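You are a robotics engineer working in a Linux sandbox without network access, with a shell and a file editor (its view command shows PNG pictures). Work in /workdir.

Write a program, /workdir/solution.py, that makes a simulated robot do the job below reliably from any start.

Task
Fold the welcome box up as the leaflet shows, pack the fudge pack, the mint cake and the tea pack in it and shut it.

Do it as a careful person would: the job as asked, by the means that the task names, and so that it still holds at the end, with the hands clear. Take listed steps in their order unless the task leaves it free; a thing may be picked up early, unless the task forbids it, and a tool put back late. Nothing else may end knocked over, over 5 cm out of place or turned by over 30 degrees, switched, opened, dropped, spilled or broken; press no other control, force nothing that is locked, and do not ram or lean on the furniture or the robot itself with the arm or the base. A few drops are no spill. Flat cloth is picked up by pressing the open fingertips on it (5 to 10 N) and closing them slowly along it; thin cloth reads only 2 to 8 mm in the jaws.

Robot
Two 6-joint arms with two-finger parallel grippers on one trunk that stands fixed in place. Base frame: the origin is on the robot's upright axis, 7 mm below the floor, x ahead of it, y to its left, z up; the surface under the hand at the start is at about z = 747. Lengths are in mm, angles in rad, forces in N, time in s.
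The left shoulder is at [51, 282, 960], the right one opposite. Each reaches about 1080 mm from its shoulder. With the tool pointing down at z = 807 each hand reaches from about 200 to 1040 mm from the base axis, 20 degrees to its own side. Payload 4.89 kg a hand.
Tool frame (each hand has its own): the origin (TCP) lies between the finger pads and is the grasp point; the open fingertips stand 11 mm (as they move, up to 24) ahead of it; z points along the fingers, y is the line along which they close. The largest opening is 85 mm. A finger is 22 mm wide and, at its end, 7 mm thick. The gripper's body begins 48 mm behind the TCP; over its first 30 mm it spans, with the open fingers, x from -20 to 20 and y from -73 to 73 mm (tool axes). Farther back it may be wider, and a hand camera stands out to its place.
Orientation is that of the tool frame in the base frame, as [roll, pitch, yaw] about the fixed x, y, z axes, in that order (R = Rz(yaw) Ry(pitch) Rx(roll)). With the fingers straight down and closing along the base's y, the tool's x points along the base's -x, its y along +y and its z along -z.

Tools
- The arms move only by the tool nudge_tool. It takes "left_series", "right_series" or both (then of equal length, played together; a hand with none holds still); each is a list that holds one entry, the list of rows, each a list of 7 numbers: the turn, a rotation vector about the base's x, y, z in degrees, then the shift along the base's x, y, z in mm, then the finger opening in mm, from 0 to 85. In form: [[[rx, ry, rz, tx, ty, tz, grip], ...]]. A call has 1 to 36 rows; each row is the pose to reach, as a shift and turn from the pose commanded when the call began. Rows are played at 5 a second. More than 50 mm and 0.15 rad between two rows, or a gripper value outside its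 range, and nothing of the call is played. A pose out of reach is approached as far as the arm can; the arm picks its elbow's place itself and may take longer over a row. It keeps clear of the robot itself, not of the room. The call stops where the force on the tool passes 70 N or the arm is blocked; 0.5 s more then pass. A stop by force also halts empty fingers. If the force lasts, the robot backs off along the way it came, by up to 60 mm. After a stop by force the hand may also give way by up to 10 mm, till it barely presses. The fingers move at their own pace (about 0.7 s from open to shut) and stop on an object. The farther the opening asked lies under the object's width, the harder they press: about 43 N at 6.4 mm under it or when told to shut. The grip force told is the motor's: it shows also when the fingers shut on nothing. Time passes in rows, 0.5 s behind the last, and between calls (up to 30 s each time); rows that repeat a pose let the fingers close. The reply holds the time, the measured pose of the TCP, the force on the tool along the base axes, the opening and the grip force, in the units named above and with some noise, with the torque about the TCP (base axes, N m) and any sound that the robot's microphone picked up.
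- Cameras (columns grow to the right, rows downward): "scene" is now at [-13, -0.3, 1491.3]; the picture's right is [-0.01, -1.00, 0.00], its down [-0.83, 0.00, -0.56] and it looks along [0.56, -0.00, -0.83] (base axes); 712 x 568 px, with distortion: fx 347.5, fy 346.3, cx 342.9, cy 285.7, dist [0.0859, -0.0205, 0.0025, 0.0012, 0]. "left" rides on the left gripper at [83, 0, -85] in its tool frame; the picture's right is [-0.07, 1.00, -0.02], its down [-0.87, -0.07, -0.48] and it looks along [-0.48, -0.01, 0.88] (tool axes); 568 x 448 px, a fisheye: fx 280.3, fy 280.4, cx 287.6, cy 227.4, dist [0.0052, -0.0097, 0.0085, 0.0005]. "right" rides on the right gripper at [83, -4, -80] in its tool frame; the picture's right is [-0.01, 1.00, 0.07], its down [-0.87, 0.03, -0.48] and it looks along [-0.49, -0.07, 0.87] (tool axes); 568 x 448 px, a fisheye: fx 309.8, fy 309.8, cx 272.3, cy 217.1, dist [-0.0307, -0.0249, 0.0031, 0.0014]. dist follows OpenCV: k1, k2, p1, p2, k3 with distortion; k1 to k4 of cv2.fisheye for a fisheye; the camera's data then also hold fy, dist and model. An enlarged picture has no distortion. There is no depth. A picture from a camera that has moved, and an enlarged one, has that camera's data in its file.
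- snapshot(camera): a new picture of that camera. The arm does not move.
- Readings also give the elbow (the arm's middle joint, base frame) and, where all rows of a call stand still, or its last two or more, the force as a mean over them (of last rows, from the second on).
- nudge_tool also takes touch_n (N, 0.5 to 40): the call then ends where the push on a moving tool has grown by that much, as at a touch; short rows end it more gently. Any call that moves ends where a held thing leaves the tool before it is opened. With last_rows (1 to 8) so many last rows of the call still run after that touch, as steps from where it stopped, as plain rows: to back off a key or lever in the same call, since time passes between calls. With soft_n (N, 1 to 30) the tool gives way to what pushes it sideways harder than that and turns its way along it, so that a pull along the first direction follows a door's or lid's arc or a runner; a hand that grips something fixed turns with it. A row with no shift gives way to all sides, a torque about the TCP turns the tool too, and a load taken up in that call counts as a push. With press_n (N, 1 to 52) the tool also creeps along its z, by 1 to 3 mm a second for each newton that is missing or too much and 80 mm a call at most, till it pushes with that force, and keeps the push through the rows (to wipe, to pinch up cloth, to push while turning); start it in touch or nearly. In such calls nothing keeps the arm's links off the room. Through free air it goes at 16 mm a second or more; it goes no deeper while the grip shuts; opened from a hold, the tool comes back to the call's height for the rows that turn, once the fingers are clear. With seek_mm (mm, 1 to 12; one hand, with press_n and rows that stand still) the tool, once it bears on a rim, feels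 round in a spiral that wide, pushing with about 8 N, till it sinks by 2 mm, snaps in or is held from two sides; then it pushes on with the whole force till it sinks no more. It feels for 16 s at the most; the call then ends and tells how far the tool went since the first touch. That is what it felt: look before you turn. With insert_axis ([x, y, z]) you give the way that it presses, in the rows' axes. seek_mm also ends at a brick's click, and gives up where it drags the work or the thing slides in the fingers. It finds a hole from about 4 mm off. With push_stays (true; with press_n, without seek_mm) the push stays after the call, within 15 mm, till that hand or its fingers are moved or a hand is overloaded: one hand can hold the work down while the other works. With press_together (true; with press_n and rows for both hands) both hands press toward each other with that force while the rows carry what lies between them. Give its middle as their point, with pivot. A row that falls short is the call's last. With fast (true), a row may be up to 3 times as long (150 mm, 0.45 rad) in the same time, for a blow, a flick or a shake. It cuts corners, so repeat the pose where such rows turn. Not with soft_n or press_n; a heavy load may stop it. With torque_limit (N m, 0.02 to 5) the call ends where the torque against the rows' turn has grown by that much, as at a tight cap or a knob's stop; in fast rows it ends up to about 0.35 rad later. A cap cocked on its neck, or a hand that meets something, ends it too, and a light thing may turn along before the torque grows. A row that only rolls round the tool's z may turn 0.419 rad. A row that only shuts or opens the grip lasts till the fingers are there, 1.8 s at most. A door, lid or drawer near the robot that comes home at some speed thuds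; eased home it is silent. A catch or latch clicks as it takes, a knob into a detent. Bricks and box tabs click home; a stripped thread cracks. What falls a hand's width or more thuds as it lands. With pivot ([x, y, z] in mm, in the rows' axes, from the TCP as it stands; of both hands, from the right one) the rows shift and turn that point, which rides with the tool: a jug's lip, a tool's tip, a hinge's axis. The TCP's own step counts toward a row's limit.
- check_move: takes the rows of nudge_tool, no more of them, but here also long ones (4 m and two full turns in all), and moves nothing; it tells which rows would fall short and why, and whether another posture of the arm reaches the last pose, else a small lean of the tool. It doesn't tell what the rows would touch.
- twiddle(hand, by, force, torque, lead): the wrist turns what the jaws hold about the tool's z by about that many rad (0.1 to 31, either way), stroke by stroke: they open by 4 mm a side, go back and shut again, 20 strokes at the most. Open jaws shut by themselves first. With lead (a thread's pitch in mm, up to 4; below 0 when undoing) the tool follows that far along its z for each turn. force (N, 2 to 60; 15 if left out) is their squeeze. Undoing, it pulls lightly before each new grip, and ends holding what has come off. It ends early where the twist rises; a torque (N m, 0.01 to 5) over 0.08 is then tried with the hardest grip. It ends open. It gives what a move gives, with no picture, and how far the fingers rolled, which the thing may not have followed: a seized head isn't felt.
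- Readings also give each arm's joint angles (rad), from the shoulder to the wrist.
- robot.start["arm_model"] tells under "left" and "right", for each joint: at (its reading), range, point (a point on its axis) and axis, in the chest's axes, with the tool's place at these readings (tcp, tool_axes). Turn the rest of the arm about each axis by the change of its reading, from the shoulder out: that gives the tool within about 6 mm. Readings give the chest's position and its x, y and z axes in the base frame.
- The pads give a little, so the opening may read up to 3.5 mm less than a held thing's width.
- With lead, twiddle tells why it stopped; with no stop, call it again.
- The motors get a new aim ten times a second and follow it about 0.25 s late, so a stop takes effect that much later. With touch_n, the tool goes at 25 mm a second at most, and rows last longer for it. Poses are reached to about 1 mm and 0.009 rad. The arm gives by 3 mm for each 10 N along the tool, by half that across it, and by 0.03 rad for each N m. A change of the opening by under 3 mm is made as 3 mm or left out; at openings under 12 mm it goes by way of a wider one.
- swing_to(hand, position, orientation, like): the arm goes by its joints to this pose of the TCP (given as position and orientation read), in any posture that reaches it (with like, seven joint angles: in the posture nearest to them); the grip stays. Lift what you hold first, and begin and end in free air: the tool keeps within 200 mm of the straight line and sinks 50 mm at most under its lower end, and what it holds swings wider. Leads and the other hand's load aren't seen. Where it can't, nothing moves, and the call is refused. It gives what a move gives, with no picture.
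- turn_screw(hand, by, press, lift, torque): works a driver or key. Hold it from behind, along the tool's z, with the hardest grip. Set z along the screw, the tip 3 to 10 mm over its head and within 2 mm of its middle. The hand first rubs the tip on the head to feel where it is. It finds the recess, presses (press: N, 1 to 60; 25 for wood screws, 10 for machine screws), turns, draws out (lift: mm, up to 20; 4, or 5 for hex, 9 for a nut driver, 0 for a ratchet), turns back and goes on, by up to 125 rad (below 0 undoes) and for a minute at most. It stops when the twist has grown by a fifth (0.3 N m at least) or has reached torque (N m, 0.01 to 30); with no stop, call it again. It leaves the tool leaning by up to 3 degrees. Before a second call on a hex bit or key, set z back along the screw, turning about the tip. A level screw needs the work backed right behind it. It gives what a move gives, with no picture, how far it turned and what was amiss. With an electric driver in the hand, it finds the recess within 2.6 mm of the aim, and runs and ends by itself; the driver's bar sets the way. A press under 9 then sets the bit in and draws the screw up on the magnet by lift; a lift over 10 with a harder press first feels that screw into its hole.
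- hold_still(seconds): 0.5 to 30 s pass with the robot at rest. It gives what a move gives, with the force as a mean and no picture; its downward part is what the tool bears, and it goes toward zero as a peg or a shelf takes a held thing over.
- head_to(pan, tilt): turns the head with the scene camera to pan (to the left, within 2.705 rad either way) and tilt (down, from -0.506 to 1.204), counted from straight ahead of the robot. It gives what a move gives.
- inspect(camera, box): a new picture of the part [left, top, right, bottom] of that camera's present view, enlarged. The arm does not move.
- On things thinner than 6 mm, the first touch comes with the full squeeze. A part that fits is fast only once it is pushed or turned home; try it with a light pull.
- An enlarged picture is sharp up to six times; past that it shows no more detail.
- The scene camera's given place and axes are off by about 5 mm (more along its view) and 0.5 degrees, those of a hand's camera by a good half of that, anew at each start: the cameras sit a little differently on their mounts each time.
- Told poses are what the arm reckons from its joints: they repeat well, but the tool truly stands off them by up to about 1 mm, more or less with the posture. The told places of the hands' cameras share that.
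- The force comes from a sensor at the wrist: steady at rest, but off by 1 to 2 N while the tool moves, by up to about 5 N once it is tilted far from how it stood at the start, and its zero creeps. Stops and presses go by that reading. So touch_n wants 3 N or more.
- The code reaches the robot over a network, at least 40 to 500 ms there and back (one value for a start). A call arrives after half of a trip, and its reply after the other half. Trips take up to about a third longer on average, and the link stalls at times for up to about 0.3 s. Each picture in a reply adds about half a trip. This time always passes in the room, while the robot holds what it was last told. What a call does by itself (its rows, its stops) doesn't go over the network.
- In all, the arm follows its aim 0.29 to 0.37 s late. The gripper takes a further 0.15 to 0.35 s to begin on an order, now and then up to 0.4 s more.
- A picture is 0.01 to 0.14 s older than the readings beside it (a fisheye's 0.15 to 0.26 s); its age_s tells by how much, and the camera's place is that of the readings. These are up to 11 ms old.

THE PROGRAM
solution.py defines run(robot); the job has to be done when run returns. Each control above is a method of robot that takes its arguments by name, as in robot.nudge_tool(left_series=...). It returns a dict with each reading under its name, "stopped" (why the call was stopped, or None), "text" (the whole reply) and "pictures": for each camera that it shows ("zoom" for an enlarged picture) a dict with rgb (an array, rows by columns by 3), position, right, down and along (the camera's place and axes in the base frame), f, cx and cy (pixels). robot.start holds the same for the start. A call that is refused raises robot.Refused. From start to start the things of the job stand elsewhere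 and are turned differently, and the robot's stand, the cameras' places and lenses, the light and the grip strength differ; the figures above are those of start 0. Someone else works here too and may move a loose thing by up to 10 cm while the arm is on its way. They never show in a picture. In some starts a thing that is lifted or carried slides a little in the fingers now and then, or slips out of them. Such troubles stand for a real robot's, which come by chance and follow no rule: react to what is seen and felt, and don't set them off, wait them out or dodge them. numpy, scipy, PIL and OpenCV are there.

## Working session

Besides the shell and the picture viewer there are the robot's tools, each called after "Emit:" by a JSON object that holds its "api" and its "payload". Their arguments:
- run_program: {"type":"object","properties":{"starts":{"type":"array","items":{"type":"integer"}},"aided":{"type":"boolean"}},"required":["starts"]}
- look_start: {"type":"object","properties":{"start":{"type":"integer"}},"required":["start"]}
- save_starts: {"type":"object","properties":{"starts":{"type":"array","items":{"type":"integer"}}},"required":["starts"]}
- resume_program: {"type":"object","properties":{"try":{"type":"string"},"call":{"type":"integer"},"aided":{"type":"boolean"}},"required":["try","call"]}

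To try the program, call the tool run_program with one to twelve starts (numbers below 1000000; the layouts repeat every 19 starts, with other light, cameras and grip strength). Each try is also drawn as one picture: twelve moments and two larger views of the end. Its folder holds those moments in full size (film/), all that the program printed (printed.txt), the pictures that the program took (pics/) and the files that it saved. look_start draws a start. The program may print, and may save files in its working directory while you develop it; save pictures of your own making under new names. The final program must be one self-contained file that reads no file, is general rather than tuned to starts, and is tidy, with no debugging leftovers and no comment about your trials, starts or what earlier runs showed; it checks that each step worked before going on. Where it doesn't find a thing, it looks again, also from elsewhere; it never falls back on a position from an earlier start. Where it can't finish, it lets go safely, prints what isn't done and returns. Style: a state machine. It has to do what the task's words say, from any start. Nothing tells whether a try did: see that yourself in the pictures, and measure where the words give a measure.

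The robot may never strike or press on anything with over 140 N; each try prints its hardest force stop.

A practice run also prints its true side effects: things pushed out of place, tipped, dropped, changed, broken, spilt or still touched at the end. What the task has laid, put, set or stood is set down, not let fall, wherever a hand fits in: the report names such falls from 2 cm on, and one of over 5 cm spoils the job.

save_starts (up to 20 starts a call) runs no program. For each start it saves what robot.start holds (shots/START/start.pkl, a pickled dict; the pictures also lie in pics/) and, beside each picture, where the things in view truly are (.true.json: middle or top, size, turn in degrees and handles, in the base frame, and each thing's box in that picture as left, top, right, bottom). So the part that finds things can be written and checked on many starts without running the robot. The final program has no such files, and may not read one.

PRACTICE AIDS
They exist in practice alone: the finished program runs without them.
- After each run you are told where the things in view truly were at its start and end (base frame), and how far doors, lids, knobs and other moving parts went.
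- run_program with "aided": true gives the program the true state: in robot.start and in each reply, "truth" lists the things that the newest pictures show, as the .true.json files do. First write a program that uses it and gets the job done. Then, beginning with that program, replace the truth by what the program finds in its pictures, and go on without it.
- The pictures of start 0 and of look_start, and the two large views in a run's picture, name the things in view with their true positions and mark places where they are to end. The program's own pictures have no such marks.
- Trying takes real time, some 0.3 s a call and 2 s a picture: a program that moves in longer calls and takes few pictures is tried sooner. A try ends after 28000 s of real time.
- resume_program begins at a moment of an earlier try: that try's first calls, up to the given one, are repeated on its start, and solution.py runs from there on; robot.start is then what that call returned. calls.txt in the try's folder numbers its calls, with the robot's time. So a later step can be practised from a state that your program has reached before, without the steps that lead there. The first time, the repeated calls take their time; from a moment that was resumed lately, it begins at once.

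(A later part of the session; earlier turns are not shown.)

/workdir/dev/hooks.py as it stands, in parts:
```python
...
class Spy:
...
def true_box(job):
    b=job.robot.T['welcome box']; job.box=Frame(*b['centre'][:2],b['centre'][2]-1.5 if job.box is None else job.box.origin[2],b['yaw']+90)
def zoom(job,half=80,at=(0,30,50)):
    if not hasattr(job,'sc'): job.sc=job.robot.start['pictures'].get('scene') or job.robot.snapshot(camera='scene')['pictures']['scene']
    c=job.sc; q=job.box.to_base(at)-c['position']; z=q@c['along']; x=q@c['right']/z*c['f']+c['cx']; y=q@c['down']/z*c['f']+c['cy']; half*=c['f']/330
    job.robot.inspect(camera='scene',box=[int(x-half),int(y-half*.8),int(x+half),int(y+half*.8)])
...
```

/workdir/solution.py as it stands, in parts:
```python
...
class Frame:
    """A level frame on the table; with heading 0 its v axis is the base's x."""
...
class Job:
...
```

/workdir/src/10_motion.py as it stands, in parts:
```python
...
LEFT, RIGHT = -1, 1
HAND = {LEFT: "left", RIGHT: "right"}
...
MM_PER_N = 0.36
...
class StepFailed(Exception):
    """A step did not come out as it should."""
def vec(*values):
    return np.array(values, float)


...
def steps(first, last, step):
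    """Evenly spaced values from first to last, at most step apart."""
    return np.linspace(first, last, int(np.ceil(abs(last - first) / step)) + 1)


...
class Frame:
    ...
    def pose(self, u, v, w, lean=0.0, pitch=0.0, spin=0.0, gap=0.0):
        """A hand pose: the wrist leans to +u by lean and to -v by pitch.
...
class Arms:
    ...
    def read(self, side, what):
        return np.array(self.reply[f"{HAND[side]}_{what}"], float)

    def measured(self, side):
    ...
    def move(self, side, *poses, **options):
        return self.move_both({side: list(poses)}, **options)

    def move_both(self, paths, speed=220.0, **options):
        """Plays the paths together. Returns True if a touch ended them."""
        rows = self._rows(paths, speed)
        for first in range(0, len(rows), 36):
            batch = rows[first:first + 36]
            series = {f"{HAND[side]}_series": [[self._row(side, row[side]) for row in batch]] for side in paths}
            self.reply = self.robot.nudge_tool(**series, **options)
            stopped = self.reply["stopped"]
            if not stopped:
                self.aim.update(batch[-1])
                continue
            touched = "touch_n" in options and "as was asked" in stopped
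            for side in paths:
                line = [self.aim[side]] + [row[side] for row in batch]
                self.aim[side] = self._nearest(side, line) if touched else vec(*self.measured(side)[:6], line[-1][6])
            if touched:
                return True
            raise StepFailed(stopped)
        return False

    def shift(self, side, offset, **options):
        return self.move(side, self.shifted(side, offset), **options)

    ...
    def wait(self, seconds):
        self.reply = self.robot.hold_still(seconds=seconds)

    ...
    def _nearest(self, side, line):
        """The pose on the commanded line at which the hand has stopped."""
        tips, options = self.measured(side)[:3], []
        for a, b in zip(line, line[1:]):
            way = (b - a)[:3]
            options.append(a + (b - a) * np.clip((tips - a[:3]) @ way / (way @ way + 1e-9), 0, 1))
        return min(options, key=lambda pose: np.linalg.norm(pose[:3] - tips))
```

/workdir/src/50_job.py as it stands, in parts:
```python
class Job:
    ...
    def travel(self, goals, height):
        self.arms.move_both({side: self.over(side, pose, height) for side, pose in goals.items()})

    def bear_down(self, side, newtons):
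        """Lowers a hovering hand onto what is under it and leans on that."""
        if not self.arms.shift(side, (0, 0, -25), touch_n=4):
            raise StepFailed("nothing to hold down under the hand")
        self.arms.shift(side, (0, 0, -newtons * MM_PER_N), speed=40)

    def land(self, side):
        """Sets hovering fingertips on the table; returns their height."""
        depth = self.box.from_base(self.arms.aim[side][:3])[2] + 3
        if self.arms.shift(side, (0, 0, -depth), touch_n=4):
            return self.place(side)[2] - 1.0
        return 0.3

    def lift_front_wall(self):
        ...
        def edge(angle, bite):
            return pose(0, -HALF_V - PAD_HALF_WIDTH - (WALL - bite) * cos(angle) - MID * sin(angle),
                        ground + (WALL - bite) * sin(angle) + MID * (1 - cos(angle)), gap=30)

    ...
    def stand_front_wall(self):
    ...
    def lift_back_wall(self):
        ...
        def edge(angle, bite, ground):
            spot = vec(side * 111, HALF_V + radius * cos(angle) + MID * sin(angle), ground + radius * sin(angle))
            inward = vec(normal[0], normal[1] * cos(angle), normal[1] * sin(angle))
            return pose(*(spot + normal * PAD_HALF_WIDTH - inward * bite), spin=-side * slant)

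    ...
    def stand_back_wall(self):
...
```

```bash
cd /workdir && cat src/50_job.py && cat dev/hooks.py && cat dev/main.py && cat dev/build.sh dev/last.sh
```

```text
class Job:
    def __init__(self, robot):
        self.robot = robot
        self.arms = Arms(robot)
        self.box = None

    def place(self, side):
        return self.box.from_base(self.arms.measured(side)[:3])

    def force(self, side):
        return self.arms.read(side, "force") @ self.box.axes

    def over(self, side, pose, height):
        """A path that rises, crosses at this height and sinks to the pose."""
        level = self.box.origin[2] + height
        up, across = self.arms.aim[side].copy(), pose.copy()
        up[2], across[2] = max(up[2], level), max(pose[2], level)
        return [up, across, pose]

    def travel(self, goals, height):
        self.arms.move_both({side: self.over(side, pose, height) for side, pose in goals.items()})

    def bear_down(self, side, newtons):
        """Lowers a hovering hand onto what is under it and leans on that."""
        if not self.arms.shift(side, (0, 0, -25), touch_n=4):
            raise StepFailed("nothing to hold down under the hand")
        self.arms.shift(side, (0, 0, -newtons * MM_PER_N), speed=40)

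    def land(self, side):
        """Sets hovering fingertips on the table; returns their height."""
        depth = self.box.from_base(self.arms.aim[side][:3])[2] + 3
        if self.arms.shift(side, (0, 0, -depth), touch_n=4):
            return self.place(side)[2] - 1.0
        return 0.3

    def lift_front_wall(self):
        arms, pose = self.arms, self.box.pose
        self.travel({LEFT: pose(0, 45, 20, lean=-40, spin=-90), RIGHT: pose(0, -143, 10, gap=30)}, 60)
        self.bear_down(LEFT, 34)
        ground = self.land(RIGHT)

        def edge(angle, bite):
            return pose(0, -HALF_V - PAD_HALF_WIDTH - (WALL - bite) * cos(angle) - MID * sin(angle),
                        ground + (WALL - bite) * sin(angle) + MID * (1 - cos(angle)), gap=30)

        hold = arms.aim[LEFT]
        brace = arms.shifted(LEFT, self.box.axes @ vec(0, -7, 0))
        arms.move_both({RIGHT: [edge(0, 0), edge(0, 8), edge(0, 8)], LEFT: [hold, brace]}, speed=25)
        arms.move(RIGHT, *[edge(a, np.interp(a, [20, 50], [8.5, 4])) for a in steps(2.5, 50, 2.5)])
        arms.move_both({RIGHT: [edge(50, 0), edge(45, -10), pose(0, -143, 40, gap=30)], LEFT: [hold]}, speed=60)

    def stand_front_wall(self):
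        arms, pose = self.arms, self.box.pose
        path = [pose(0, -142, 4, gap=30)]
        for angle in steps(20, 141, 8):
            reach = WALL if angle < 90 else 48
            height = max(4, WALL * sin(angle) - 15) if angle < 90 else MID + 48 * sin(angle) - MID * cos(angle)
            path.append(pose(0, -HALF_V - PAD_HALF_WIDTH - reach * cos(angle) - MID * sin(angle), height, gap=30))
        arms.move(RIGHT, *path)
        arms.wait(8)
        arms.move(RIGHT, *path[-2:5:-2], pose(0, -125, 50, gap=30))

    def lift_back_wall(self):
        arms, pose, side = self.arms, self.box.pose, RIGHT
        slant = 20.3
        normal = vec(side * sin(slant), cos(slant), 0)
        radius = 175.0

        def edge(angle, bite, ground):
            spot = vec(side * 111, HALF_V + radius * cos(angle) + MID * sin(angle), ground + radius * sin(angle))
            inward = vec(normal[0], normal[1] * cos(angle), normal[1] * sin(angle))
            return pose(*(spot + normal * PAD_HALF_WIDTH - inward * bite), spin=-side * slant)

        self.travel({-side: pose(side * 21, 0, 20, lean=-side * 30, spin=-side * 90)}, 20)
        self.bear_down(-side, 25)
        self.travel({side: edge(0, -6, 10)}, 100)
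        ground = self.land(side)
        arms.move(side, edge(0, -6, ground), edge(0, 4, ground), speed=25)
        arms.move(side, *[edge(a, np.interp(a, [0, 25], [4, 5.5]), ground) for a in steps(1, 30, 1.5)])
        arms.move(side, *[edge(a, np.interp(a, [30, 70], [5.5, 3]), ground - np.interp(a, [40, 70], [0, 12])) for a in steps(33, 78, 3)])
        arms.wait(2)
        arms.move(side, *[edge(a, -5, ground - 12) for a in (65, 50, 35)], edge(30, -25, ground))

    def stand_back_wall(self):
        arms, pose, side = self.arms, self.box.pose, RIGHT
        length = WALL + LID + FLAP
        path = []
        for angle in steps(32, 146, 6):
            reach = length if angle < 90 else length - 22
            height = length * sin(angle) - 22 if angle < 90 else reach * sin(angle) + CARD
            path.append(pose(0, HALF_V + PAD_HALF_WIDTH + MID + reach * cos(angle), height))
        self.travel({-side: pose(-side * 190, 0, 15, lean=-side * 20, spin=-side * 90, gap=70)}, 30)
        self.bear_down(-side, 25)
        self.travel({side: path[0]}, 150)
        arms.move(side, *path)
        arms.wait(8)
        arms.move(side, *path[-2:4:-1])

    def fold_ears(self, side):
        arms, pose = self.arms, self.box.pose
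        self.travel({-side: pose(-side * 30, -5, 16, lean=-side * 15, spin=-side * 90)}, 90)
        self.bear_down(-side, 22)
        for end in (-1, 1):
            def sweep(angle, height=36.0):
                u = EAR_U + 42 * cos(angle) + MID * sin(angle) + 6
                v = HALF_V + 6 - 42 * sin(angle) + MID * cos(angle) + PAD_HALF_WIDTH * np.clip(2 * cos(angle), -1, 1)
                return pose(side * u, end * v, height, lean=side * 40)

            self.travel({side: pose(side * 195, end * 100, 36, lean=side * 40)}, 90)
            arms.move(side, pose(side * 148, end * 100, 36, lean=side * 40), *[sweep(a) for a in steps(0, 160, 12)])
            arms.wait(3)
            arms.move(side, *[sweep(a) for a in steps(140, 60, 20)], pose(side * 195, end * 30, 60, lean=side * 40))

    def lift_side_wall(self, side):
        arms, pose = self.arms, self.box.pose

        def edge(angle, bite, ground):
            u = HALF_U + PAD_HALF_WIDTH + (SIDE_LENGTH - bite) * cos(angle) + MID * sin(angle)
            return pose(side * u, -5, ground + (SIDE_LENGTH - bite) * sin(angle), spin=side * 90)

        self.travel({side: edge(0, -6, 10)}, 60)
        ground = self.land(side)
        arms.move(side, edge(0, -6, ground), edge(0, 3.5, ground), speed=25)
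        arms.move(side, *[edge(a, np.interp(a, [0, 25], [3.5, 5]), ground) for a in steps(1, 30, 2)])
        arms.move(side, *[edge(a, np.interp(a, [30, 70], [5, 3]), ground - np.interp(a, [40, 70], [0, 12])) for a in steps(33, 70, 4)])
        arms.move(side, *[edge(a, -5, ground - 12) for a in (55, 40, 30)], edge(30, -30, ground))

    def roll_side_wall(self, side):
        arms, pose = self.arms, self.box.pose
        gap = 52

        def inner_finger(u, w, opening=gap):
            """The pose with the gripping face of the inner finger at u."""
            return pose(side * (u + opening / 2), 0, w, gap=opening)

        path = [inner_finger(HALF_U + SIDE_LENGTH * cos(a) + MID + FINGER_THICK, SIDE_LENGTH * sin(a) - 20) for a in steps(20, 90, 7)]
        arms.move(side, inner_finger(265, 70), inner_finger(255, 25))
        arms.move(side, *path)
        arms.move(side, *[inner_finger(HALF_U - 51 * sin(a) + MID * cos(a) + np.interp(a, [0, 45], [FINGER_THICK, PAD_THICK]), RIM + 51 * cos(a) + MID * sin(a)) for a in steps(10, 90, 8)])
        arms.move(side, inner_finger(55, 58), inner_finger(54, 30), speed=40)
        arms.move(side, *[inner_finger(106 - g, np.interp(g, [25, 52], [18, 30]), g) for g in steps(49, 13, 3) for _ in range(2)])
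        arms.move(side, *[pose(side * 99.5, 0, 18, gap=7)] * 8)
        arms.move(side, *[pose(side * 99.5, 0, 18, gap=30)] * 6)
        arms.move(side, pose(side * 99.5, 0, 90, gap=30))


# ---------------- dev hooks
np.set_printoptions(precision=1,suppress=True,linewidth=200)
SH={'welcome box ':'','left ':'L','right ':'R',' wall':'','front':'F','back':'B',' ear':'e','lid wing':'wing','tuck ':''}
class Spy:
    def __init__(s,robot):
        s._r=robot; s.start=robot.start; s.Refused=robot.Refused; s.n=BASE; s.job=None; s.T={}; s.shown={}; s.take(robot.start)
    def take(s,r):
        out=[]
        for o in r.get('truth') or []:
            n=o['name']; s.T[n]=o
            if 'now' in o:
                n=n.replace('wall top','top')
                for a,b in SH.items(): n=n.replace(a,b)
                if abs(o['now']-s.shown.get(n,0))>.7: s.shown[n]=o['now']; out.append(f"{n}={o['now']:.0f}")
            elif n=='welcome box':
                t='@%d,%d,%d,%d,t%d'%(*o['centre'],o['yaw']+90,o['tilt'])
                if t!=s.shown.get(n): s.shown[n]=t; out.append(t)
        return ' '.join(sorted(out))
    def __getattr__(s,name):
        f=getattr(s._r,name)
        def call(**kw):
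            import sys
            r=f(**kw); s.n+=1; fr=sys._getframe(1)
            while fr.f_back and not isinstance(fr.f_locals.get('self'),Job): fr=fr.f_back
            t=''; b=s.job.box
            if name in('nudge_tool','hold_still') and b is not None:
                old=s.job.arms.reply; s.job.arms.reply=r
                for side,h in HAND.items():
                    if h+'_series' in kw:
                        t+=' %s(%.0f,%.0f,%.1f) F(%.0f,%.0f,%.0f)'%(h[0],*b.from_base(s.job.arms.measured(side)[:3]),*(np.array(r[h+'_force'])@b.axes))+(' g%.1f/%.0f'%(r[h+'_finger_gap'],r[h+'_grip_force']) if r[h+'_finger_gap']>.5 and r[h+'_grip_force']>2 else '')
                s.job.arms.reply=old
            extra=[l for l in r['text'].split('\n') if not re.match(r'(clock|left_|right_|chest|head|(left|right) joints|[\d.]+ times)',l) and 'as was asked' not in l and l]
            print(f"{s.n} {r.get('clock',0):.0f}s {fr.f_code.co_name}{'' if name=='nudge_tool' else ' '+name[:4]}{t}",s.take(r),*extra)
            return r
        return call
def true_box(job):
    b=job.robot.T['welcome box']; job.box=Frame(*b['centre'][:2],b['centre'][2]-1.5 if job.box is None else job.box.origin[2],b['yaw']+90)
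def zoom(job,half=80,at=(0,30,50)):
    if not hasattr(job,'sc'): job.sc=job.robot.start['pictures'].get('scene') or job.robot.snapshot(camera='scene')['pictures']['scene']
    c=job.sc; q=job.box.to_base(at)-c['position']; z=q@c['along']; x=q@c['right']/z*c['f']+c['cx']; y=q@c['down']/z*c['f']+c['cy']; half*=c['f']/330
    job.robot.inspect(camera='scene',box=[int(x-half),int(y-half*.8),int(x+half),int(y+half*.8)])
def run(robot):
    try:
        spy=Spy(robot); job=Job(spy); spy.job=job; main(job)
    except Exception:
        import traceback; print(traceback.format_exc())
    print(' '*3000)
BASE=0
def main(j):
    true_box(j); j.lift_front_wall(); true_box(j); j.stand_front_wall(); true_box(j)
    j.arms.move(RIGHT,j.box.pose(0,-125,100),j.box.pose(190,-100,100),j.box.pose(190,200,100))
    j.lift_back_wall(); true_box(j); zoom(j,110); j.stand_back_wall(); true_box(j); zoom(j)
    j.arms.move(RIGHT,j.box.pose(0,200,280),j.box.pose(230,100,280),j.box.pose(230,0,200))
    j.fold_ears(RIGHT); true_box(j); zoom(j)
    j.lift_side_wall(RIGHT); true_box(j); zoom(j)
    j.roll_side_wall(RIGHT); zoom(j)
cd /workdir; cat src/*.py dev/hooks.py dev/main.py > solution.py; python3 -m py_compile solution.py; date
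d=$(ls -d /workdir/runs/* | sort -V | tail -1); echo $d; sed 's/ *$//' $d/printed.txt; ls $d/pics | grep png | tr '\n' ' '
```

```bash
cd /workdir && sh dev/last.sh; ls runs; cat runs/016_start4/calls.txt | cut -c1-300 | head -20
```

```text
/workdir/runs/016_start4
1 4s travel l(-0,45,20.6) F(-1,1,2) r(-1,-143,9.9) F(-1,-0,1)
2 6s bear_down l(-0,45,9.6) F(-1,0,3)
3 7s bear_down l(-0,45,9.2) F(-2,-5,31)
4 8s land r(-0,-143,-0.1) F(-0,-0,1) @525,-20,732,10,t0
5 10s lift_front_wall l(-0,39,9.7) F(-1,2,6) r(-1,-132,-0.3) F(-1,-5,5) @530,-18,732,10,t0
6 15s lift_front_wall r(-0,-114,44.4) F(-0,1,0) @535,-17,732,10,t0 F=6
7 16s lift_front_wall l(-0,45,9.6) F(-1,-1,6) r(-0,-143,39.6) F(-1,0,1) @540,-18,732,10,t0
8 21s stand_front_wall r(0,-39,32.4) F(0,-0,1) @560,-14,732,10,t0 F=8
9 29s stand_front_wall hold
10 32s stand_front_wall r(0,-125,49.2) F(-0,1,0)
11 35s _run_module_as_main r(190,200,99.8) F(-0,-0,0)
12 37s travel l(21,-0,31.9) F(-1,1,2)
13 39s bear_down l(21,0,8.4) F(-0,0,2)
14 40s bear_down l(21,0,7.9) F(-3,-4,23)
15 42s travel r(116,254,10.1) F(-1,0,1)
16 44s land r(116,255,-0.1) F(-1,0,1)
17 45s lift_back_wall r(114,247,-0.0) F(1,4,4) @558,-13,732,10,t0
18 50s lift_back_wall r(113,223,83.5) F(-0,-0,0) @556,-13,732,10,t0
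19 54s lift_back_wall r(113,112,154.8) F(-0,-0,0)
20 57s lift_back_wall hold
21 59s lift_back_wall r(123,246,97.4) F(-0,-0,-0)
22 0s _run_module_as_main insp
23 61s travel l(-190,0,23.5) F(-0,0,2)
24 63s bear_down l(-190,0,6.8) F(-1,1,4)
25 65s bear_down l(-190,0,6.1) F(-1,-2,23) g71.7/9
26 68s travel r(1,284,107.0) F(-1,0,-0)
27 73s stand_back_wall r(0,-107,127.3) F(-1,0,0)
28 82s stand_back_wall hold
29 86s stand_back_wall r(-0,192,193.3) F(-1,-0,-0)
30 0s _run_module_as_main insp
31 89s _run_module_as_main r(230,0,199.4) F(-0,0,0)
32 90s travel l(-190,0,75.0) F(0,1,0)  stopped in row 3 (left hand): the held thing left the tool; the commanded pose is now the measured one
Traceback (most recent call last):
  File "solution.py", line 359, in run
    spy=Spy(robot); job=Job(spy); spy.job=job; main(job)
                                               ~~~~^^^^^
  File "solution.py", line 369, in main
    j.fold_ears(RIGHT); true_box(j); zoom(j)
    ~~~~~~~~~~~^^^^^^^
  File "solution.py", line 270, in fold_ears
    self.travel({-side: pose(-side * 30, -5, 16, lean=-side * 15, spin=-side * 90)}, 90)
    ~~~~~~~~~~~^^^^^^^^^^^^^^^^^^^^^^^^^^^^^^^^^^^^^^^^^^^^^^^^^^^^^^^^^^^^^^^^^^^^^^^^^
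  File "solution.py", line 190, in travel
    self.arms.move_both({side: self.over(side, pose, height) for side, pose in goals.items()})
    ~~~~~~~~~~~~~~~~~~~^^^^^^^^^^^^^^^^^^^^^^^^^^^^^^^^^^^^^^^^^^^^^^^^^^^^^^^^^^^^^^^^^^^^^^^
  File "solution.py", line 125, in move_both
    raise StepFailed(stopped)
<run_path>.StepFailed: stopped in row 3 (left hand): the held thing left the tool; the commanded pose is now the measured one


000_left.png 000_right.png 000_scene.png 030_zoom.png 041_zoom.png 002_start0
003_start16
004_start16
005_start16
006_start16
007_start16
008_start16
009_start16
010_start16
011_start16
012_start16
013_start4
013_start9
014_start4
015_start4
016_start4
1 3.9 s nudge_tool
2 5.5 s nudge_tool
3 6.7 s nudge_tool
4 8.2 s nudge_tool
5 9.9 s nudge_tool
6 14.8 s nudge_tool
7 16.4 s nudge_tool
8 20.8 s nudge_tool
9 29.4 s hold_still
10 31.6 s nudge_tool
11 35.2 s nudge_tool
12 36.8 s nudge_tool
13 38.8 s nudge_tool
14 40.0 s nudge_tool
15 42.2 s nudge_tool
16 43.7 s nudge_tool
17 45.2 s nudge_tool
18 50.2 s nudge_tool
19 54.2 s nudge_tool
20 56.9 s hold_still
```

View /workdir/start0/pics/000_scene.png

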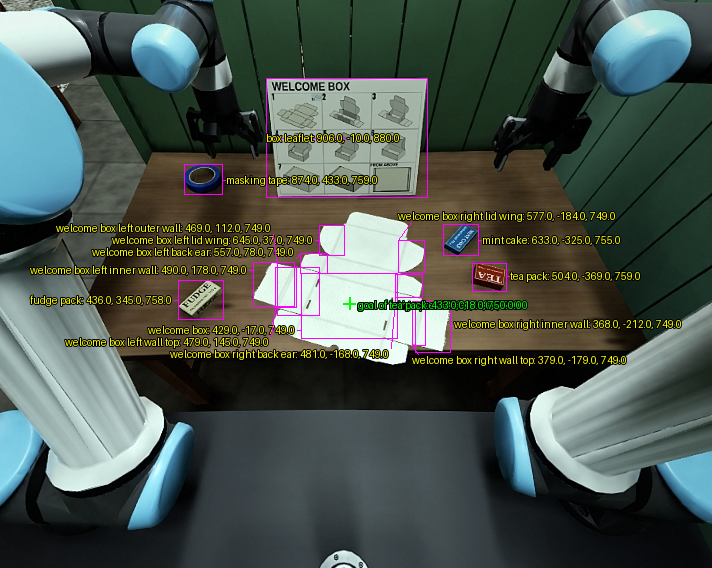

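```bash
cd /workdir && ls runs/002_start0/pics runs/003_start16/pics pics | head -80; cat runs/016_start4/calls.txt | wc -l; ls runs/016_start4 runs/016_start4/film
```

```text
pics:

runs/002_start0/pics:
000_left.json
000_left.png
000_right.json
000_right.png
000_scene.json
000_scene.png
001_zoom.json
001_zoom.png
002_zoom.json
002_zoom.png
003_zoom.json
003_zoom.png
004_zoom.json
004_zoom.png
005_zoom.json
005_zoom.png
006_zoom.json
006_zoom.png
007_zoom.json
007_zoom.png
008_zoom.json
008_zoom.png

runs/003_start16/pics:
000_left.json
000_left.png
000_right.json
000_right.png
000_scene.json
000_scene.png
009_zoom.json
009_zoom.png
011_scene.json
011_scene.png
013_scene.json
013_scene.png
015_scene.json
015_scene.png
017_scene.json
017_scene.png
019_scene.json
019_scene.png
020_zoom.json
020_zoom.png
32
runs/016_start4:
calls.txt
film
film.png
pics
printed.txt
solution.py

runs/016_start4/film:
00_0s.png
01_5s.png
02_15s.png
03_29s.png
04_35s.png
05_42s.png
06_50s.png
07_57s.png
08_63s.png
09_82s.png
10_89s.png
11_90s.png
```

View /workdir/runs/002_start0/pics/001_zoom.png

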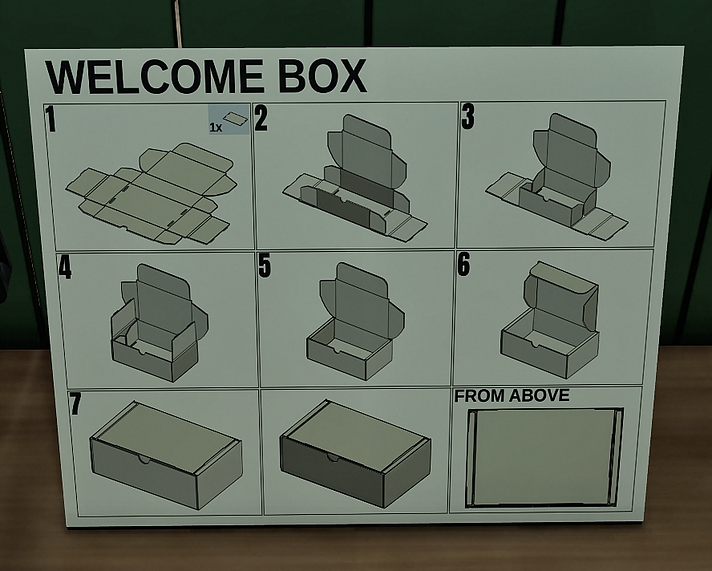

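```bash
cd /workdir && python3 - <<'E'
import re
p='src/10_motion.py'; s=open(p).read()
s=s.replace('''            for side in paths:
                line = [self.aim[side]] + [row[side] for row in batch]
                self.aim[side] = self._nearest(side, line) if touched else vec(*self.measured(side)[:6], line[-1][6])
            if touched:
                return True
            raise StepFailed(stopped)
''','''            for side in HAND:
                line = [self.aim[side]] + [row[side] for row in batch if side in row]
                on_line = touched and side in paths
                self.aim[side] = self._nearest(side, line) if on_line else vec(*self.measured(side)[:6], line[-1][6])
            if touched:
                return True
            raise StepFailed(stopped)
''')
open(p,'w').write(s)
p='src/50_job.py'; s=open(p).read()
s=s.replace('''        self.bear_down(LEFT, 34)
        ground = self.land(RIGHT)
''','''        ground = self.land(RIGHT)
        self.bear_down(LEFT, 36)
''')
s=s.replace('''        self.bear_down(-side, 25)
        self.travel({side: edge(0, -6, 10)}, 100)
        ground = self.land(side)
''','''        self.travel({side: edge(0, -6, 10)}, 100)
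        ground = self.land(side)
        self.bear_down(-side, 25)
''')
s=s.replace('''        ground = self.land(side)
        arms.move(side, edge(0, -6, ground), edge(0, 3.5, ground), speed=25)
''','''        ground = self.land(side)
        self.arms.shift(-side, (0, 0, -22 * MM_PER_N), speed=40)
        arms.move(side, edge(0, -6, ground), edge(0, 3.5, ground), speed=25)
''')
open(p,'w').write(s)
E
cat > dev/main.py <<'E'
BASE=0
def main(j):
    true_box(j); j.lift_front_wall(); true_box(j); j.stand_front_wall(); true_box(j)
    j.arms.move(RIGHT,j.box.pose(0,-125,100),j.box.pose(190,-100,100),j.box.pose(190,200,100))
    j.lift_back_wall(); true_box(j); zoom(j,110); j.stand_back_wall(); true_box(j); zoom(j)
E
sh dev/build.sh
```

```text
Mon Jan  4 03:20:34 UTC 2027
```

Emit:
{"api": "run_program", "payload": {"starts": [4], "aided": true}}

```text
start 4: the program ran to its end; ended at 83 s after 30 calls; force stops 0; side effects: welcome box left inner is still touched; picture: runs/017_start4/film.png
truly, at the start (base frame, mm): welcome box middle [524.0, -20.0, 732.0], turned -80.0 degrees; fudge pack middle [486.0, 320.0, 741.0], turned -117.0 degrees; welcome box inside top [528.0, -19.0, 733.0], turned -80.0 degrees; mint cake middle [655.0, -340.0, 738.0], turned -30.0 degrees; tea pack middle [831.0, -216.0, 742.0], turned -159.0 degrees; welcome box left back ear middle [596.0, 123.0, 732.0], turned to 0.0 degrees (shut 90.0, open 0.0); welcome box left inner wall middle [490.0, 181.0, 732.0], turned to 0.0 degrees (shut 90.0, open 0.0); welcome box left wall top middle [496.0, 148.0, 732.0], turned to 0.0 degrees (shut 90.0, open 0.0); welcome box left outer wall middle [502.0, 113.0, 732.0], turned to 0.0 degrees (shut 90.0, open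 0.0); welcome box left lid wing middle [693.0, 126.0, 732.0], turned to 0.0 degrees (shut 90.0, open 0.0); welcome box right inner wall middle [558.0, -221.0, 732.0], turned to 0.0 degrees (shut 90.0, open 0.0); welcome box right wall top middle [553.0, -187.0, 732.0], turned to 0.0 degrees (shut 90.0, open 0.0); welcome box back wall middle [619.0, -4.0, 732.0], turned to -0.0 degrees (shut 90.0, open 0.0); welcome box left front ear middle [410.0, 91.0, 732.0], turned to -0.0 degrees (shut 90.0, open 0.0); welcome box lid middle [711.0, 12.0, 732.0], turned to 0.0 degrees (shut 90.0, open 0.0); welcome box right outer wall middle [547.0, -153.0, 732.0], turned to 0.0 degrees (shut 90.0, open 0.0)
truly, at the end (base frame, mm): welcome box middle [526.0, -19.0, 732.0], turned -80.0 degrees; fudge pack middle [486.0, 320.0, 741.0], turned -117.0 degrees; welcome box inside top [530.0, -19.0, 733.0], turned -80.0 degrees; mint cake middle [655.0, -340.0, 738.0], turned -30.0 degrees; tea pack middle [831.0, -216.0, 742.0], turned -159.0 degrees; welcome box left inner wall middle [492.0, 182.0, 732.0], turned to 0.2 degrees (shut 90.0, open 0.0); welcome box left wall top middle [497.0, 148.0, 732.0], turned to -0.2 degrees (shut 90.0, open 0.0); welcome box left outer wall middle [503.0, 114.0, 732.0], turned to 0.0 degrees (shut 90.0, open 0.0); welcome box left front ear middle [436.0, 95.0, 762.0], turned to -1.1 degrees (shut 90.0, open 0.0); welcome box left back ear middle [597.0, 123.0, 734.0], turned to 0.0 degrees (shut 90.0, open 0.0); welcome box lid middle [712.0, 13.0, 743.0], turned to 4.2 degrees (shut 90.0, open 0.0); welcome box left lid wing middle [694.0, 127.0, 743.0], turned to -0.0 degrees (shut 90.0, open 0.0); welcome box front wall middle [458.0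, -31.0, 763.0], turned to 80.7 degrees (shut 90.0, open 0.0); welcome box tuck flap middle [801.0, 28.0, 755.0], turned to -0.0 degrees (shut 90.0, open 0.0); welcome box back wall middle [621.0, -3.0, 734.0], turned to 3.1 degrees (shut 90.0, open 0.0); welcome box right lid wing middle [733.0, -101.0, 744.0], turned to 0.5 degrees (shut 90.0, open 0.0)
truly, parts that move: welcome box left back ear turns from 90 (shut) to 0 (open) degrees: 0 at the start, 0 to 0 on the way, 0 at the end; welcome box left inner wall turns from 90 (shut) to 0 (open) degrees: 0 at the start, 0 to 0.2 on the way, 0.2 at the end; welcome box left wall top turns from 90 (shut) to 0 (open) degrees: 0 at the start, -0.2 to 0 on the way, -0.2 at the end; welcome box left outer wall turns from 90 (shut) to 0 (open) degrees: 0 at the start, 0 to 0.1 on the way, 0 at the end; welcome box left lid wing turns from 90 (shut) to 0 (open) degrees: 0 at the start, 0 to 0 on the way, -0 at the end; welcome box right inner wall turns from 90 (shut) to 0 (open) degrees: 0 at the start, 0 to 0 on the way, 0 at the end; welcome box right wall top turns from 90 (shut) to 0 (open) degrees: 0 at the start, 0 to 0 on the way, 0 at the end; welcome box back wall turns from 90 (shut) to 0 (open) degrees: -0 at the start, -0 to 15.2 on the way, 3.1 at the end
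```

```bash
cd /workdir && sh dev/last.sh
```

```text
/workdir/runs/017_start4
1 4s travel l(-1,45,20.2) F(-1,0,2) r(0,-144,9.7) F(-1,0,1)
2 6s land r(0,-143,-0.1) F(-1,0,0)
3 7s bear_down l(-1,45,9.6) F(-2,1,3)
4 8s bear_down l(-1,45,9.2) F(-3,-6,34)
5 10s lift_front_wall l(-1,45,9.2) F(-0,14,28) r(-0,-137,-0.0) F(-2,-18,8)
6 15s lift_front_wall r(-0,-119,45.4) F(2,-12,6) @525,-20,732,10,t0 F=46
7 16s lift_front_wall l(-1,45,9.2) F(-3,-6,32) r(-0,-144,40.6) F(-0,0,0) F=18
8 21s stand_front_wall r(-0,-39,35.5) F(0,-4,7) @526,-20,732,10,t0 F=136 LFe=-3 RFe=-3
9 29s stand_front_wall hold @527,-20,732,10,t0 LFe=-5 RFe=-5
10 31s stand_front_wall r(-0,-125,49.8) F(-1,0,0) F=81 LFe=-1 RFe=-1
11 35s _run_module_as_main r(190,200,100.6) F(-1,-0,-0)
12 37s travel l(21,0,20.2) F(-1,-0,2) @526,-20,732,10,t0
13 39s travel r(117,255,10.1) F(-0,0,1)
14 40s land r(117,255,-0.3) F(0,-0,1)
15 42s bear_down l(21,1,8.1) F(-1,0,3)
16 43s bear_down l(21,0,7.7) F(-3,-2,23) @527,-20,732,10,t0
17 45s lift_back_wall r(115,248,-0.0) F(2,10,0)
18 50s lift_back_wall r(115,224,84.3) F(3,6,1) @526,-20,732,10,t0 B=15 Rwing=7 lid=21
19 54s lift_back_wall r(114,111,155.3) F(-1,1,-0) @527,-20,732,10,t0 B=3 Rwing=0
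20 56s lift_back_wall hold
21 58s lift_back_wall r(124,246,98.5) F(-0,0,-0)
22 0s _run_module_as_main insp
23 61s travel l(-190,-1,15.5) F(-0,0,1) @527,-19,736,10,t3 lid=4
24 62s bear_down l(-190,-0,6.4) F(-0,0,2) @526,-19,732,10,t0
25 64s bear_down l(-190,-0,5.9) F(-2,-5,24) g70.5/11
26 66s travel r(-1,284,108.1) F(-0,0,1)
27 70s stand_back_wall r(0,-109,127.9) F(-0,0,1)
28 79s stand_back_wall hold
29 83s stand_back_wall r(-1,191,193.6) F(-0,-0,1)
30 0s _run_module_as_main insp

000_left.png 000_right.png 000_scene.png 030_zoom.png 041_zoom.png 
```

```bash
cd /workdir && python3 - <<'E'
p='src/50_job.py'; s=open(p).read()
a=s.index("        arms.move(side, edge(0, -6, ground), edge(0, 4, ground), speed=25)")
b=s.index("    def stand_back_wall")
s=s[:a]+'''        arms.move(side, edge(0, -6, ground), edge(0, 3.5, ground), speed=25)
        arms.move(side, *[edge(a, np.interp(a, [10, 26], [3.5, 5]), ground) for a in steps(1, 26, 1.5)])
        arms.wait(3)
        arms.move(side, edge(18, 3, ground), edge(10, 0, ground), edge(6, -4, ground), edge(0, -5, 2), speed=60)
        arms.move(side, edge(0, 3, 2), speed=25)
        for first, last in ((7, 18), (20, 30), (32, 45), (48, 80)):
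            arms.move(side, *[edge(a, np.interp(a, [8, 22], [2.5, 0]), -17) for a in steps(first, last, 2)])
        arms.wait(2)
        arms.move(side, *[edge(a, -5, -17) for a in (65, 50, 35)], edge(30, -25, ground))

'''+s[b:]
open(p,'w').write(s)
E
cat > dev/main.py <<'E'
BASE=11
def main(j):
    true_box(j); j.box.origin[2]=730.5
    j.lift_back_wall(); true_box(j); zoom(j,110); j.stand_back_wall(); true_box(j); zoom(j)
E
sh dev/build.sh
```

```text
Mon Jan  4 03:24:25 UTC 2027
```

Emit:
{"api": "resume_program", "payload": {"try": "017_start4", "call": 11, "aided": true}}

```text
start 4: the program ran to its end; ended at 97 s after 26 calls; force stops 0; side effects: welcome box left inner is still touched; picture: runs/018_start4/film.png
truly, at the start (base frame, mm): welcome box middle [524.0, -20.0, 732.0], turned -80.0 degrees; fudge pack middle [486.0, 320.0, 741.0], turned -117.0 degrees; welcome box inside top [528.0, -19.0, 733.0], turned -80.0 degrees; mint cake middle [655.0, -340.0, 738.0], turned -30.0 degrees; tea pack middle [831.0, -216.0, 742.0], turned -159.0 degrees; welcome box left back ear middle [596.0, 123.0, 732.0], turned to 0.0 degrees (shut 90.0, open 0.0); welcome box left inner wall middle [490.0, 181.0, 732.0], turned to 0.0 degrees (shut 90.0, open 0.0); welcome box left wall top middle [496.0, 148.0, 732.0], turned to 0.0 degrees (shut 90.0, open 0.0); welcome box left outer wall middle [502.0, 113.0, 732.0], turned to 0.0 degrees (shut 90.0, open 0.0); welcome box left lid wing middle [693.0, 126.0, 732.0], turned to 0.0 degrees (shut 90.0, open 0.0); welcome box right inner wall middle [558.0, -221.0, 732.0], turned to 0.0 degrees (shut 90.0, open 0.0); welcome box right wall top middle [553.0, -187.0, 732.0], turned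 to 0.0 degrees (shut 90.0, open 0.0); welcome box back wall middle [619.0, -4.0, 732.0], turned to -0.0 degrees (shut 90.0, open 0.0); welcome box left front ear middle [410.0, 91.0, 732.0], turned to -0.0 degrees (shut 90.0, open 0.0); welcome box lid middle [711.0, 12.0, 732.0], turned to 0.0 degrees (shut 90.0, open 0.0); welcome box right outer wall middle [547.0, -153.0, 732.0], turned to 0.0 degrees (shut 90.0, open 0.0)
truly, at the end (base frame, mm): welcome box middle [510.0, -34.0, 732.0], turned -80.0 degrees; fudge pack middle [486.0, 320.0, 741.0], turned -117.0 degrees; welcome box inside top [514.0, -33.0, 734.0], turned -80.0 degrees; mint cake middle [655.0, -340.0, 738.0], turned -30.0 degrees; tea pack middle [831.0, -216.0, 742.0], turned -159.0 degrees; welcome box left inner wall middle [474.0, 167.0, 732.0], turned to 0.1 degrees (shut 90.0, open 0.0); welcome box left wall top middle [480.0, 134.0, 732.0], turned to -0.1 degrees (shut 90.0, open 0.0); welcome box left outer wall middle [486.0, 99.0, 732.0], turned to -0.0 degrees (shut 90.0, open 0.0); welcome box left front ear middle [419.0, 81.0, 762.0], turned to -1.1 degrees (shut 90.0, open 0.0); welcome box left back ear middle [580.0, 109.0, 732.0], turned to 0.0 degrees (shut 90.0, open 0.0); welcome box left lid wing middle [677.0, 113.0, 732.0], turned to 0.0 degrees (shut 90.0, open 0.0); welcome box front wall middle [442.0, -46.0, 763.0], turned to 80.5 degrees (shut 90.0, open 0.0); welcome box lid middle [696.0, 0.0, 732.0], turned to 0.0 degrees (shut 90.0, open 0.0); welcome box back wall middle [604.0, -17.0, 732.0], turned to -0.0 degrees (shut 90.0, open 0.0); welcome box tuck flap middle [785.0, 15.0, 732.0], turned to 0.0 degrees (shut 90.0, open 0.0); welcome box right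 lid wing middle [718.0, -114.0, 732.0], turned to 0.0 degrees (shut 90.0, open 0.0)
truly, parts that move: welcome box left back ear turns from 90 (shut) to 0 (open) degrees: 0 at the start, 0 to 0 on the way, 0 at the end; welcome box left inner wall turns from 90 (shut) to 0 (open) degrees: 0 at the start, 0 to 0.1 on the way, 0.1 at the end; welcome box left wall top turns from 90 (shut) to 0 (open) degrees: 0 at the start, -0.1 to 0 on the way, -0.1 at the end; welcome box left outer wall turns from 90 (shut) to 0 (open) degrees: 0 at the start, 0 to 0 on the way, -0 at the end; welcome box left lid wing turns from 90 (shut) to 0 (open) degrees: 0 at the start, 0 to 0 on the way, 0 at the end; welcome box right inner wall turns from 90 (shut) to 0 (open) degrees: 0 at the start, 0 to 0 on the way, 0 at the end; welcome box right wall top turns from 90 (shut) to 0 (open) degrees: 0 at the start, 0 to 0 on the way, 0 at the end; welcome box back wall turns from 90 (shut) to 0 (open) degrees: -0 at the start, -0 to -0 on the way, -0 at the end
```

```bash
cd /workdir && sh dev/last.sh
```

```text
/workdir/runs/018_start4
12 36s travel l(20,-1,7.8) F(-1,1,4) @510,-34,732,10,t0 RFe=-1
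13 39s travel r(117,255,9.3) F(-1,1,0)
14 40s land r(117,256,-0.4) F(-1,0,2)
15 41s bear_down l(21,-1,7.8) F(-1,1,2)
16 42s bear_down l(22,-1,7.5) F(-3,-3,23)
17 44s lift_back_wall r(113,246,-0.2) F(0,1,2)
18 48s lift_back_wall r(113,228,73.8) F(-0,0,-0)
19 52s lift_back_wall hold
20 54s lift_back_wall r(116,254,2.8) F(-1,0,0)
21 56s lift_back_wall r(114,246,3.1) F(-0,0,0)
22 58s lift_back_wall r(114,241,37.8) F(-1,0,-0)
23 60s lift_back_wall r(115,226,70.5) F(-1,0,-0)
24 62s lift_back_wall r(115,199,107.3) F(-1,0,-1)
25 66s lift_back_wall r(115,106,156.0) F(-0,1,0)
26 69s lift_back_wall hold
27 71s lift_back_wall r(123,247,98.3) F(-1,0,0)
28 0s _run_module_as_main snap  taken
29 0s _run_module_as_main insp
30 74s travel l(-190,-1,14.9) F(-1,1,1)
31 75s bear_down l(-190,0,6.6) F(-1,1,2)
32 77s bear_down l(-190,0,5.9) F(-1,-0,24) g72.3/11
33 79s travel r(-0,283,107.9) F(-0,1,0)
34 84s stand_back_wall r(0,-108,127.5) F(-0,-0,0)
35 93s stand_back_wall hold
36 96s stand_back_wall r(0,191,194.6) F(-1,-0,1)
37 0s _run_module_as_main insp

039_scene.png 040_zoom.png 051_zoom.png 
```

```bash
cd /workdir && wc -l runs/018_start4/calls.txt && python3 - <<'E'
p='dev/hooks.py'; s=open(p).read()
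s=s.replace("            r=f(**kw); s.n+=1;","            s.keep(); r=f(**kw); s.n+=1;")
s=s.replace("    def take(s,r):",'''    states={}
    def keep(s):
        j=s.job
        s.states[s.n]=dict(aim={k:v.tolist() for k,v in j.arms.aim.items()},box=None if j.box is None else [*map(float,j.box.origin),float(j.box.heading)])
    def take(s,r):''')
s=s.replace("spy=Spy(robot); job=Job(spy); spy.job=job; main(job)",'''spy=Spy(robot); job=Job(spy); spy.job=job
        if STATE:
            job.arms.aim={int(k):np.array(v) for k,v in STATE['aim'].items()}
            if STATE['box']: job.box=Frame(*STATE['box'])
        main(job)''')
s=s.replace("    print(' '*3000)","    import json; spy.keep(); json.dump(spy.states,open('states.json','w'))\n    print(' '*3000)")
open(p,'w').write(s)
E
cat > dev/build.sh <<'E'
cd /workdir
python3 - "$@" <<'P' > /tmp/state.py
import sys,json,glob
if len(sys.argv)>2:
    d=glob.glob(f'runs/{sys.argv[1]}*')[0]
    print('BASE=%s\nSTATE=%r'%(sys.argv[2],json.load(open(d+'/states.json'))[sys.argv[2]]))
else: print('BASE=0\nSTATE=None')
P
cat src/*.py dev/hooks.py /tmp/state.py dev/main.py > solution.py; python3 -m py_compile solution.py; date
E
cat > dev/main.py <<'E'
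def main(j):
    true_box(j); j.lift_front_wall(); true_box(j); j.stand_front_wall(); true_box(j)
    j.arms.move(RIGHT,j.box.pose(0,-125,100),j.box.pose(190,-100,100),j.box.pose(190,200,100))
    j.lift_back_wall(); true_box(j); zoom(j,110); j.stand_back_wall(); true_box(j); zoom(j)
E
sh dev/build.sh
```

```text
37 runs/018_start4/calls.txt
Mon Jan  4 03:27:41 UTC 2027
```

Emit:
{"api": "run_program", "payload": {"starts": [4], "aided": true}}

```text
start 4: the program ran to its end; ended at 99 s after 36 calls; force stops 0; side effects: welcome box left inner is still touched; picture: runs/019_start4/film.png
truly, at the start (base frame, mm): welcome box middle [524.0, -20.0, 732.0], turned -80.0 degrees; fudge pack middle [486.0, 320.0, 741.0], turned -117.0 degrees; welcome box inside top [528.0, -19.0, 733.0], turned -80.0 degrees; mint cake middle [655.0, -340.0, 738.0], turned -30.0 degrees; tea pack middle [831.0, -216.0, 742.0], turned -159.0 degrees; welcome box left back ear middle [596.0, 123.0, 732.0], turned to 0.0 degrees (shut 90.0, open 0.0); welcome box left inner wall middle [490.0, 181.0, 732.0], turned to 0.0 degrees (shut 90.0, open 0.0); welcome box left wall top middle [496.0, 148.0, 732.0], turned to 0.0 degrees (shut 90.0, open 0.0); welcome box left outer wall middle [502.0, 113.0, 732.0], turned to 0.0 degrees (shut 90.0, open 0.0); welcome box left lid wing middle [693.0, 126.0, 732.0], turned to 0.0 degrees (shut 90.0, open 0.0); welcome box right inner wall middle [558.0, -221.0, 732.0], turned to 0.0 degrees (shut 90.0, open 0.0); welcome box right wall top middle [553.0, -187.0, 732.0], turned to 0.0 degrees (shut 90.0, open 0.0); welcome box back wall middle [619.0, -4.0, 732.0], turned to -0.0 degrees (shut 90.0, open 0.0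); welcome box left front ear middle [410.0, 91.0, 732.0], turned to -0.0 degrees (shut 90.0, open 0.0); welcome box lid middle [711.0, 12.0, 732.0], turned to 0.0 degrees (shut 90.0, open 0.0); welcome box right outer wall middle [547.0, -153.0, 732.0], turned to 0.0 degrees (shut 90.0, open 0.0)
truly, at the end (base frame, mm): welcome box middle [524.0, -20.0, 732.0], turned -81.0 degrees; fudge pack middle [486.0, 320.0, 741.0], turned -117.0 degrees; welcome box inside top [528.0, -19.0, 733.0], turned -81.0 degrees; mint cake middle [655.0, -340.0, 738.0], turned -30.0 degrees; tea pack middle [831.0, -216.0, 742.0], turned -159.0 degrees; welcome box left inner wall middle [491.0, 182.0, 732.0], turned to 0.2 degrees (shut 90.0, open 0.0); welcome box left wall top middle [497.0, 148.0, 732.0], turned to -0.2 degrees (shut 90.0, open 0.0); welcome box left outer wall middle [502.0, 114.0, 732.0], turned to 0.0 degrees (shut 90.0, open 0.0); welcome box left front ear middle [435.0, 96.0, 762.0], turned to -1.0 degrees (shut 90.0, open 0.0); welcome box left back ear middle [596.0, 123.0, 736.0], turned to 0.0 degrees (shut 90.0, open 0.0); welcome box tuck flap middle [791.0, 24.0, 790.0], turned to 1.0 degrees (shut 90.0, open 0.0); welcome box lid middle [707.0, 10.0, 760.0], turned to 12.3 degrees (shut 90.0, open 0.0); welcome box left lid wing middle [690.0, 125.0, 761.0], turned to 0.0 degrees (shut 90.0, open 0.0); welcome box front wall middle [457.0, -31.0, 763.0], turned to 81.4 degrees (shut 90.0, open 0.0); welcome box back wall middle [618.0, -4.0, 736.0], turned to 6.9 degrees (shut 90.0, open 0.0); welcome box right lid wing middle [727.0, -103.0, 762.0], turned to 3.8 degrees (shut 90.0, open 0.0)
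truly, parts that move: welcome box left back ear turns from 90 (shut) to 0 (open) degrees: 0 at the start, 0 to 0 on the way, 0 at the end; welcome box left inner wall turns from 90 (shut) to 0 (open) degrees: 0 at the start, 0 to 0.2 on the way, 0.2 at the end; welcome box left wall top turns from 90 (shut) to 0 (open) degrees: 0 at the start, -0.2 to 0 on the way, -0.2 at the end; welcome box left outer wall turns from 90 (shut) to 0 (open) degrees: 0 at the start, 0 to 0 on the way, 0 at the end; welcome box left lid wing turns from 90 (shut) to 0 (open) degrees: 0 at the start, 0 to 0 on the way, 0 at the end; welcome box right inner wall turns from 90 (shut) to 0 (open) degrees: 0 at the start, 0 to 0 on the way, 0 at the end; welcome box right wall top turns from 90 (shut) to 0 (open) degrees: 0 at the start, 0 to 0 on the way, -0 at the end; welcome box back wall turns from 90 (shut) to 0 (open) degrees: -0 at the start, -0 to 16.6 on the way, 6.9 at the end
```

```bash
cd /workdir && sh dev/last.sh | tail -n +11
```

```text
10 32s stand_front_wall r(0,-125,49.5) F(-0,0,0) F=82 LFe=-1 RFe=-1
11 36s _run_module_as_main r(190,200,99.8) F(-1,-0,0)
12 37s travel l(21,-0,20.0) F(-1,1,2)
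13 40s travel r(117,256,10.1) F(-1,0,-0)
14 41s land r(117,256,-0.3) F(0,-0,1)
15 43s bear_down l(21,-0,8.1) F(-1,1,3)
16 44s bear_down l(21,-0,7.7) F(-3,-3,23)
17 45s lift_back_wall r(115,249,0.1) F(2,11,0) @525,-20,732,9,t0
18 50s lift_back_wall r(115,231,75.0) F(3,8,1) B=15 Rwing=4 lid=16
19 53s lift_back_wall hold
20 56s lift_back_wall r(116,254,2.8) F(0,0,0) B=0 Rwing=1 lid=2
21 57s lift_back_wall r(115,249,3.3) F(0,9,0)
22 59s lift_back_wall r(115,243,38.4) F(0,9,1) B=7 Rwing=4 lid=9
23 61s lift_back_wall r(115,229,72.8) F(1,10,2) @524,-20,732,9,t0 B=13 Rwing=6 lid=19
24 64s lift_back_wall r(115,199,107.6) F(-1,4,0) B=17 Rwing=7 lid=37
25 68s lift_back_wall r(115,106,155.7) F(-0,1,-0) @525,-20,732,9,t0 B=7 Rwing=4
26 70s lift_back_wall hold
27 73s lift_back_wall r(123,246,98.0) F(-1,-0,0) flap=1 lid=12
28 0s _run_module_as_main insp
29 75s travel l(-191,-0,15.5) F(-0,1,1) @525,-19,737,9,t5
30 76s bear_down l(-191,-0,6.6) F(-0,1,2) @524,-20,732,9,t0
31 78s bear_down l(-191,0,5.8) F(-1,-3,24) g71.7/10
32 81s travel r(0,284,107.7) F(-1,0,0)
33 86s stand_back_wall r(0,-108,127.7) F(-1,1,0)
34 95s stand_back_wall hold
35 98s stand_back_wall r(-0,191,194.4) F(-1,-0,0)
36 0s _run_module_as_main insp

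000_left.png 000_right.png 000_scene.png 038_zoom.png 049_zoom.png 
```

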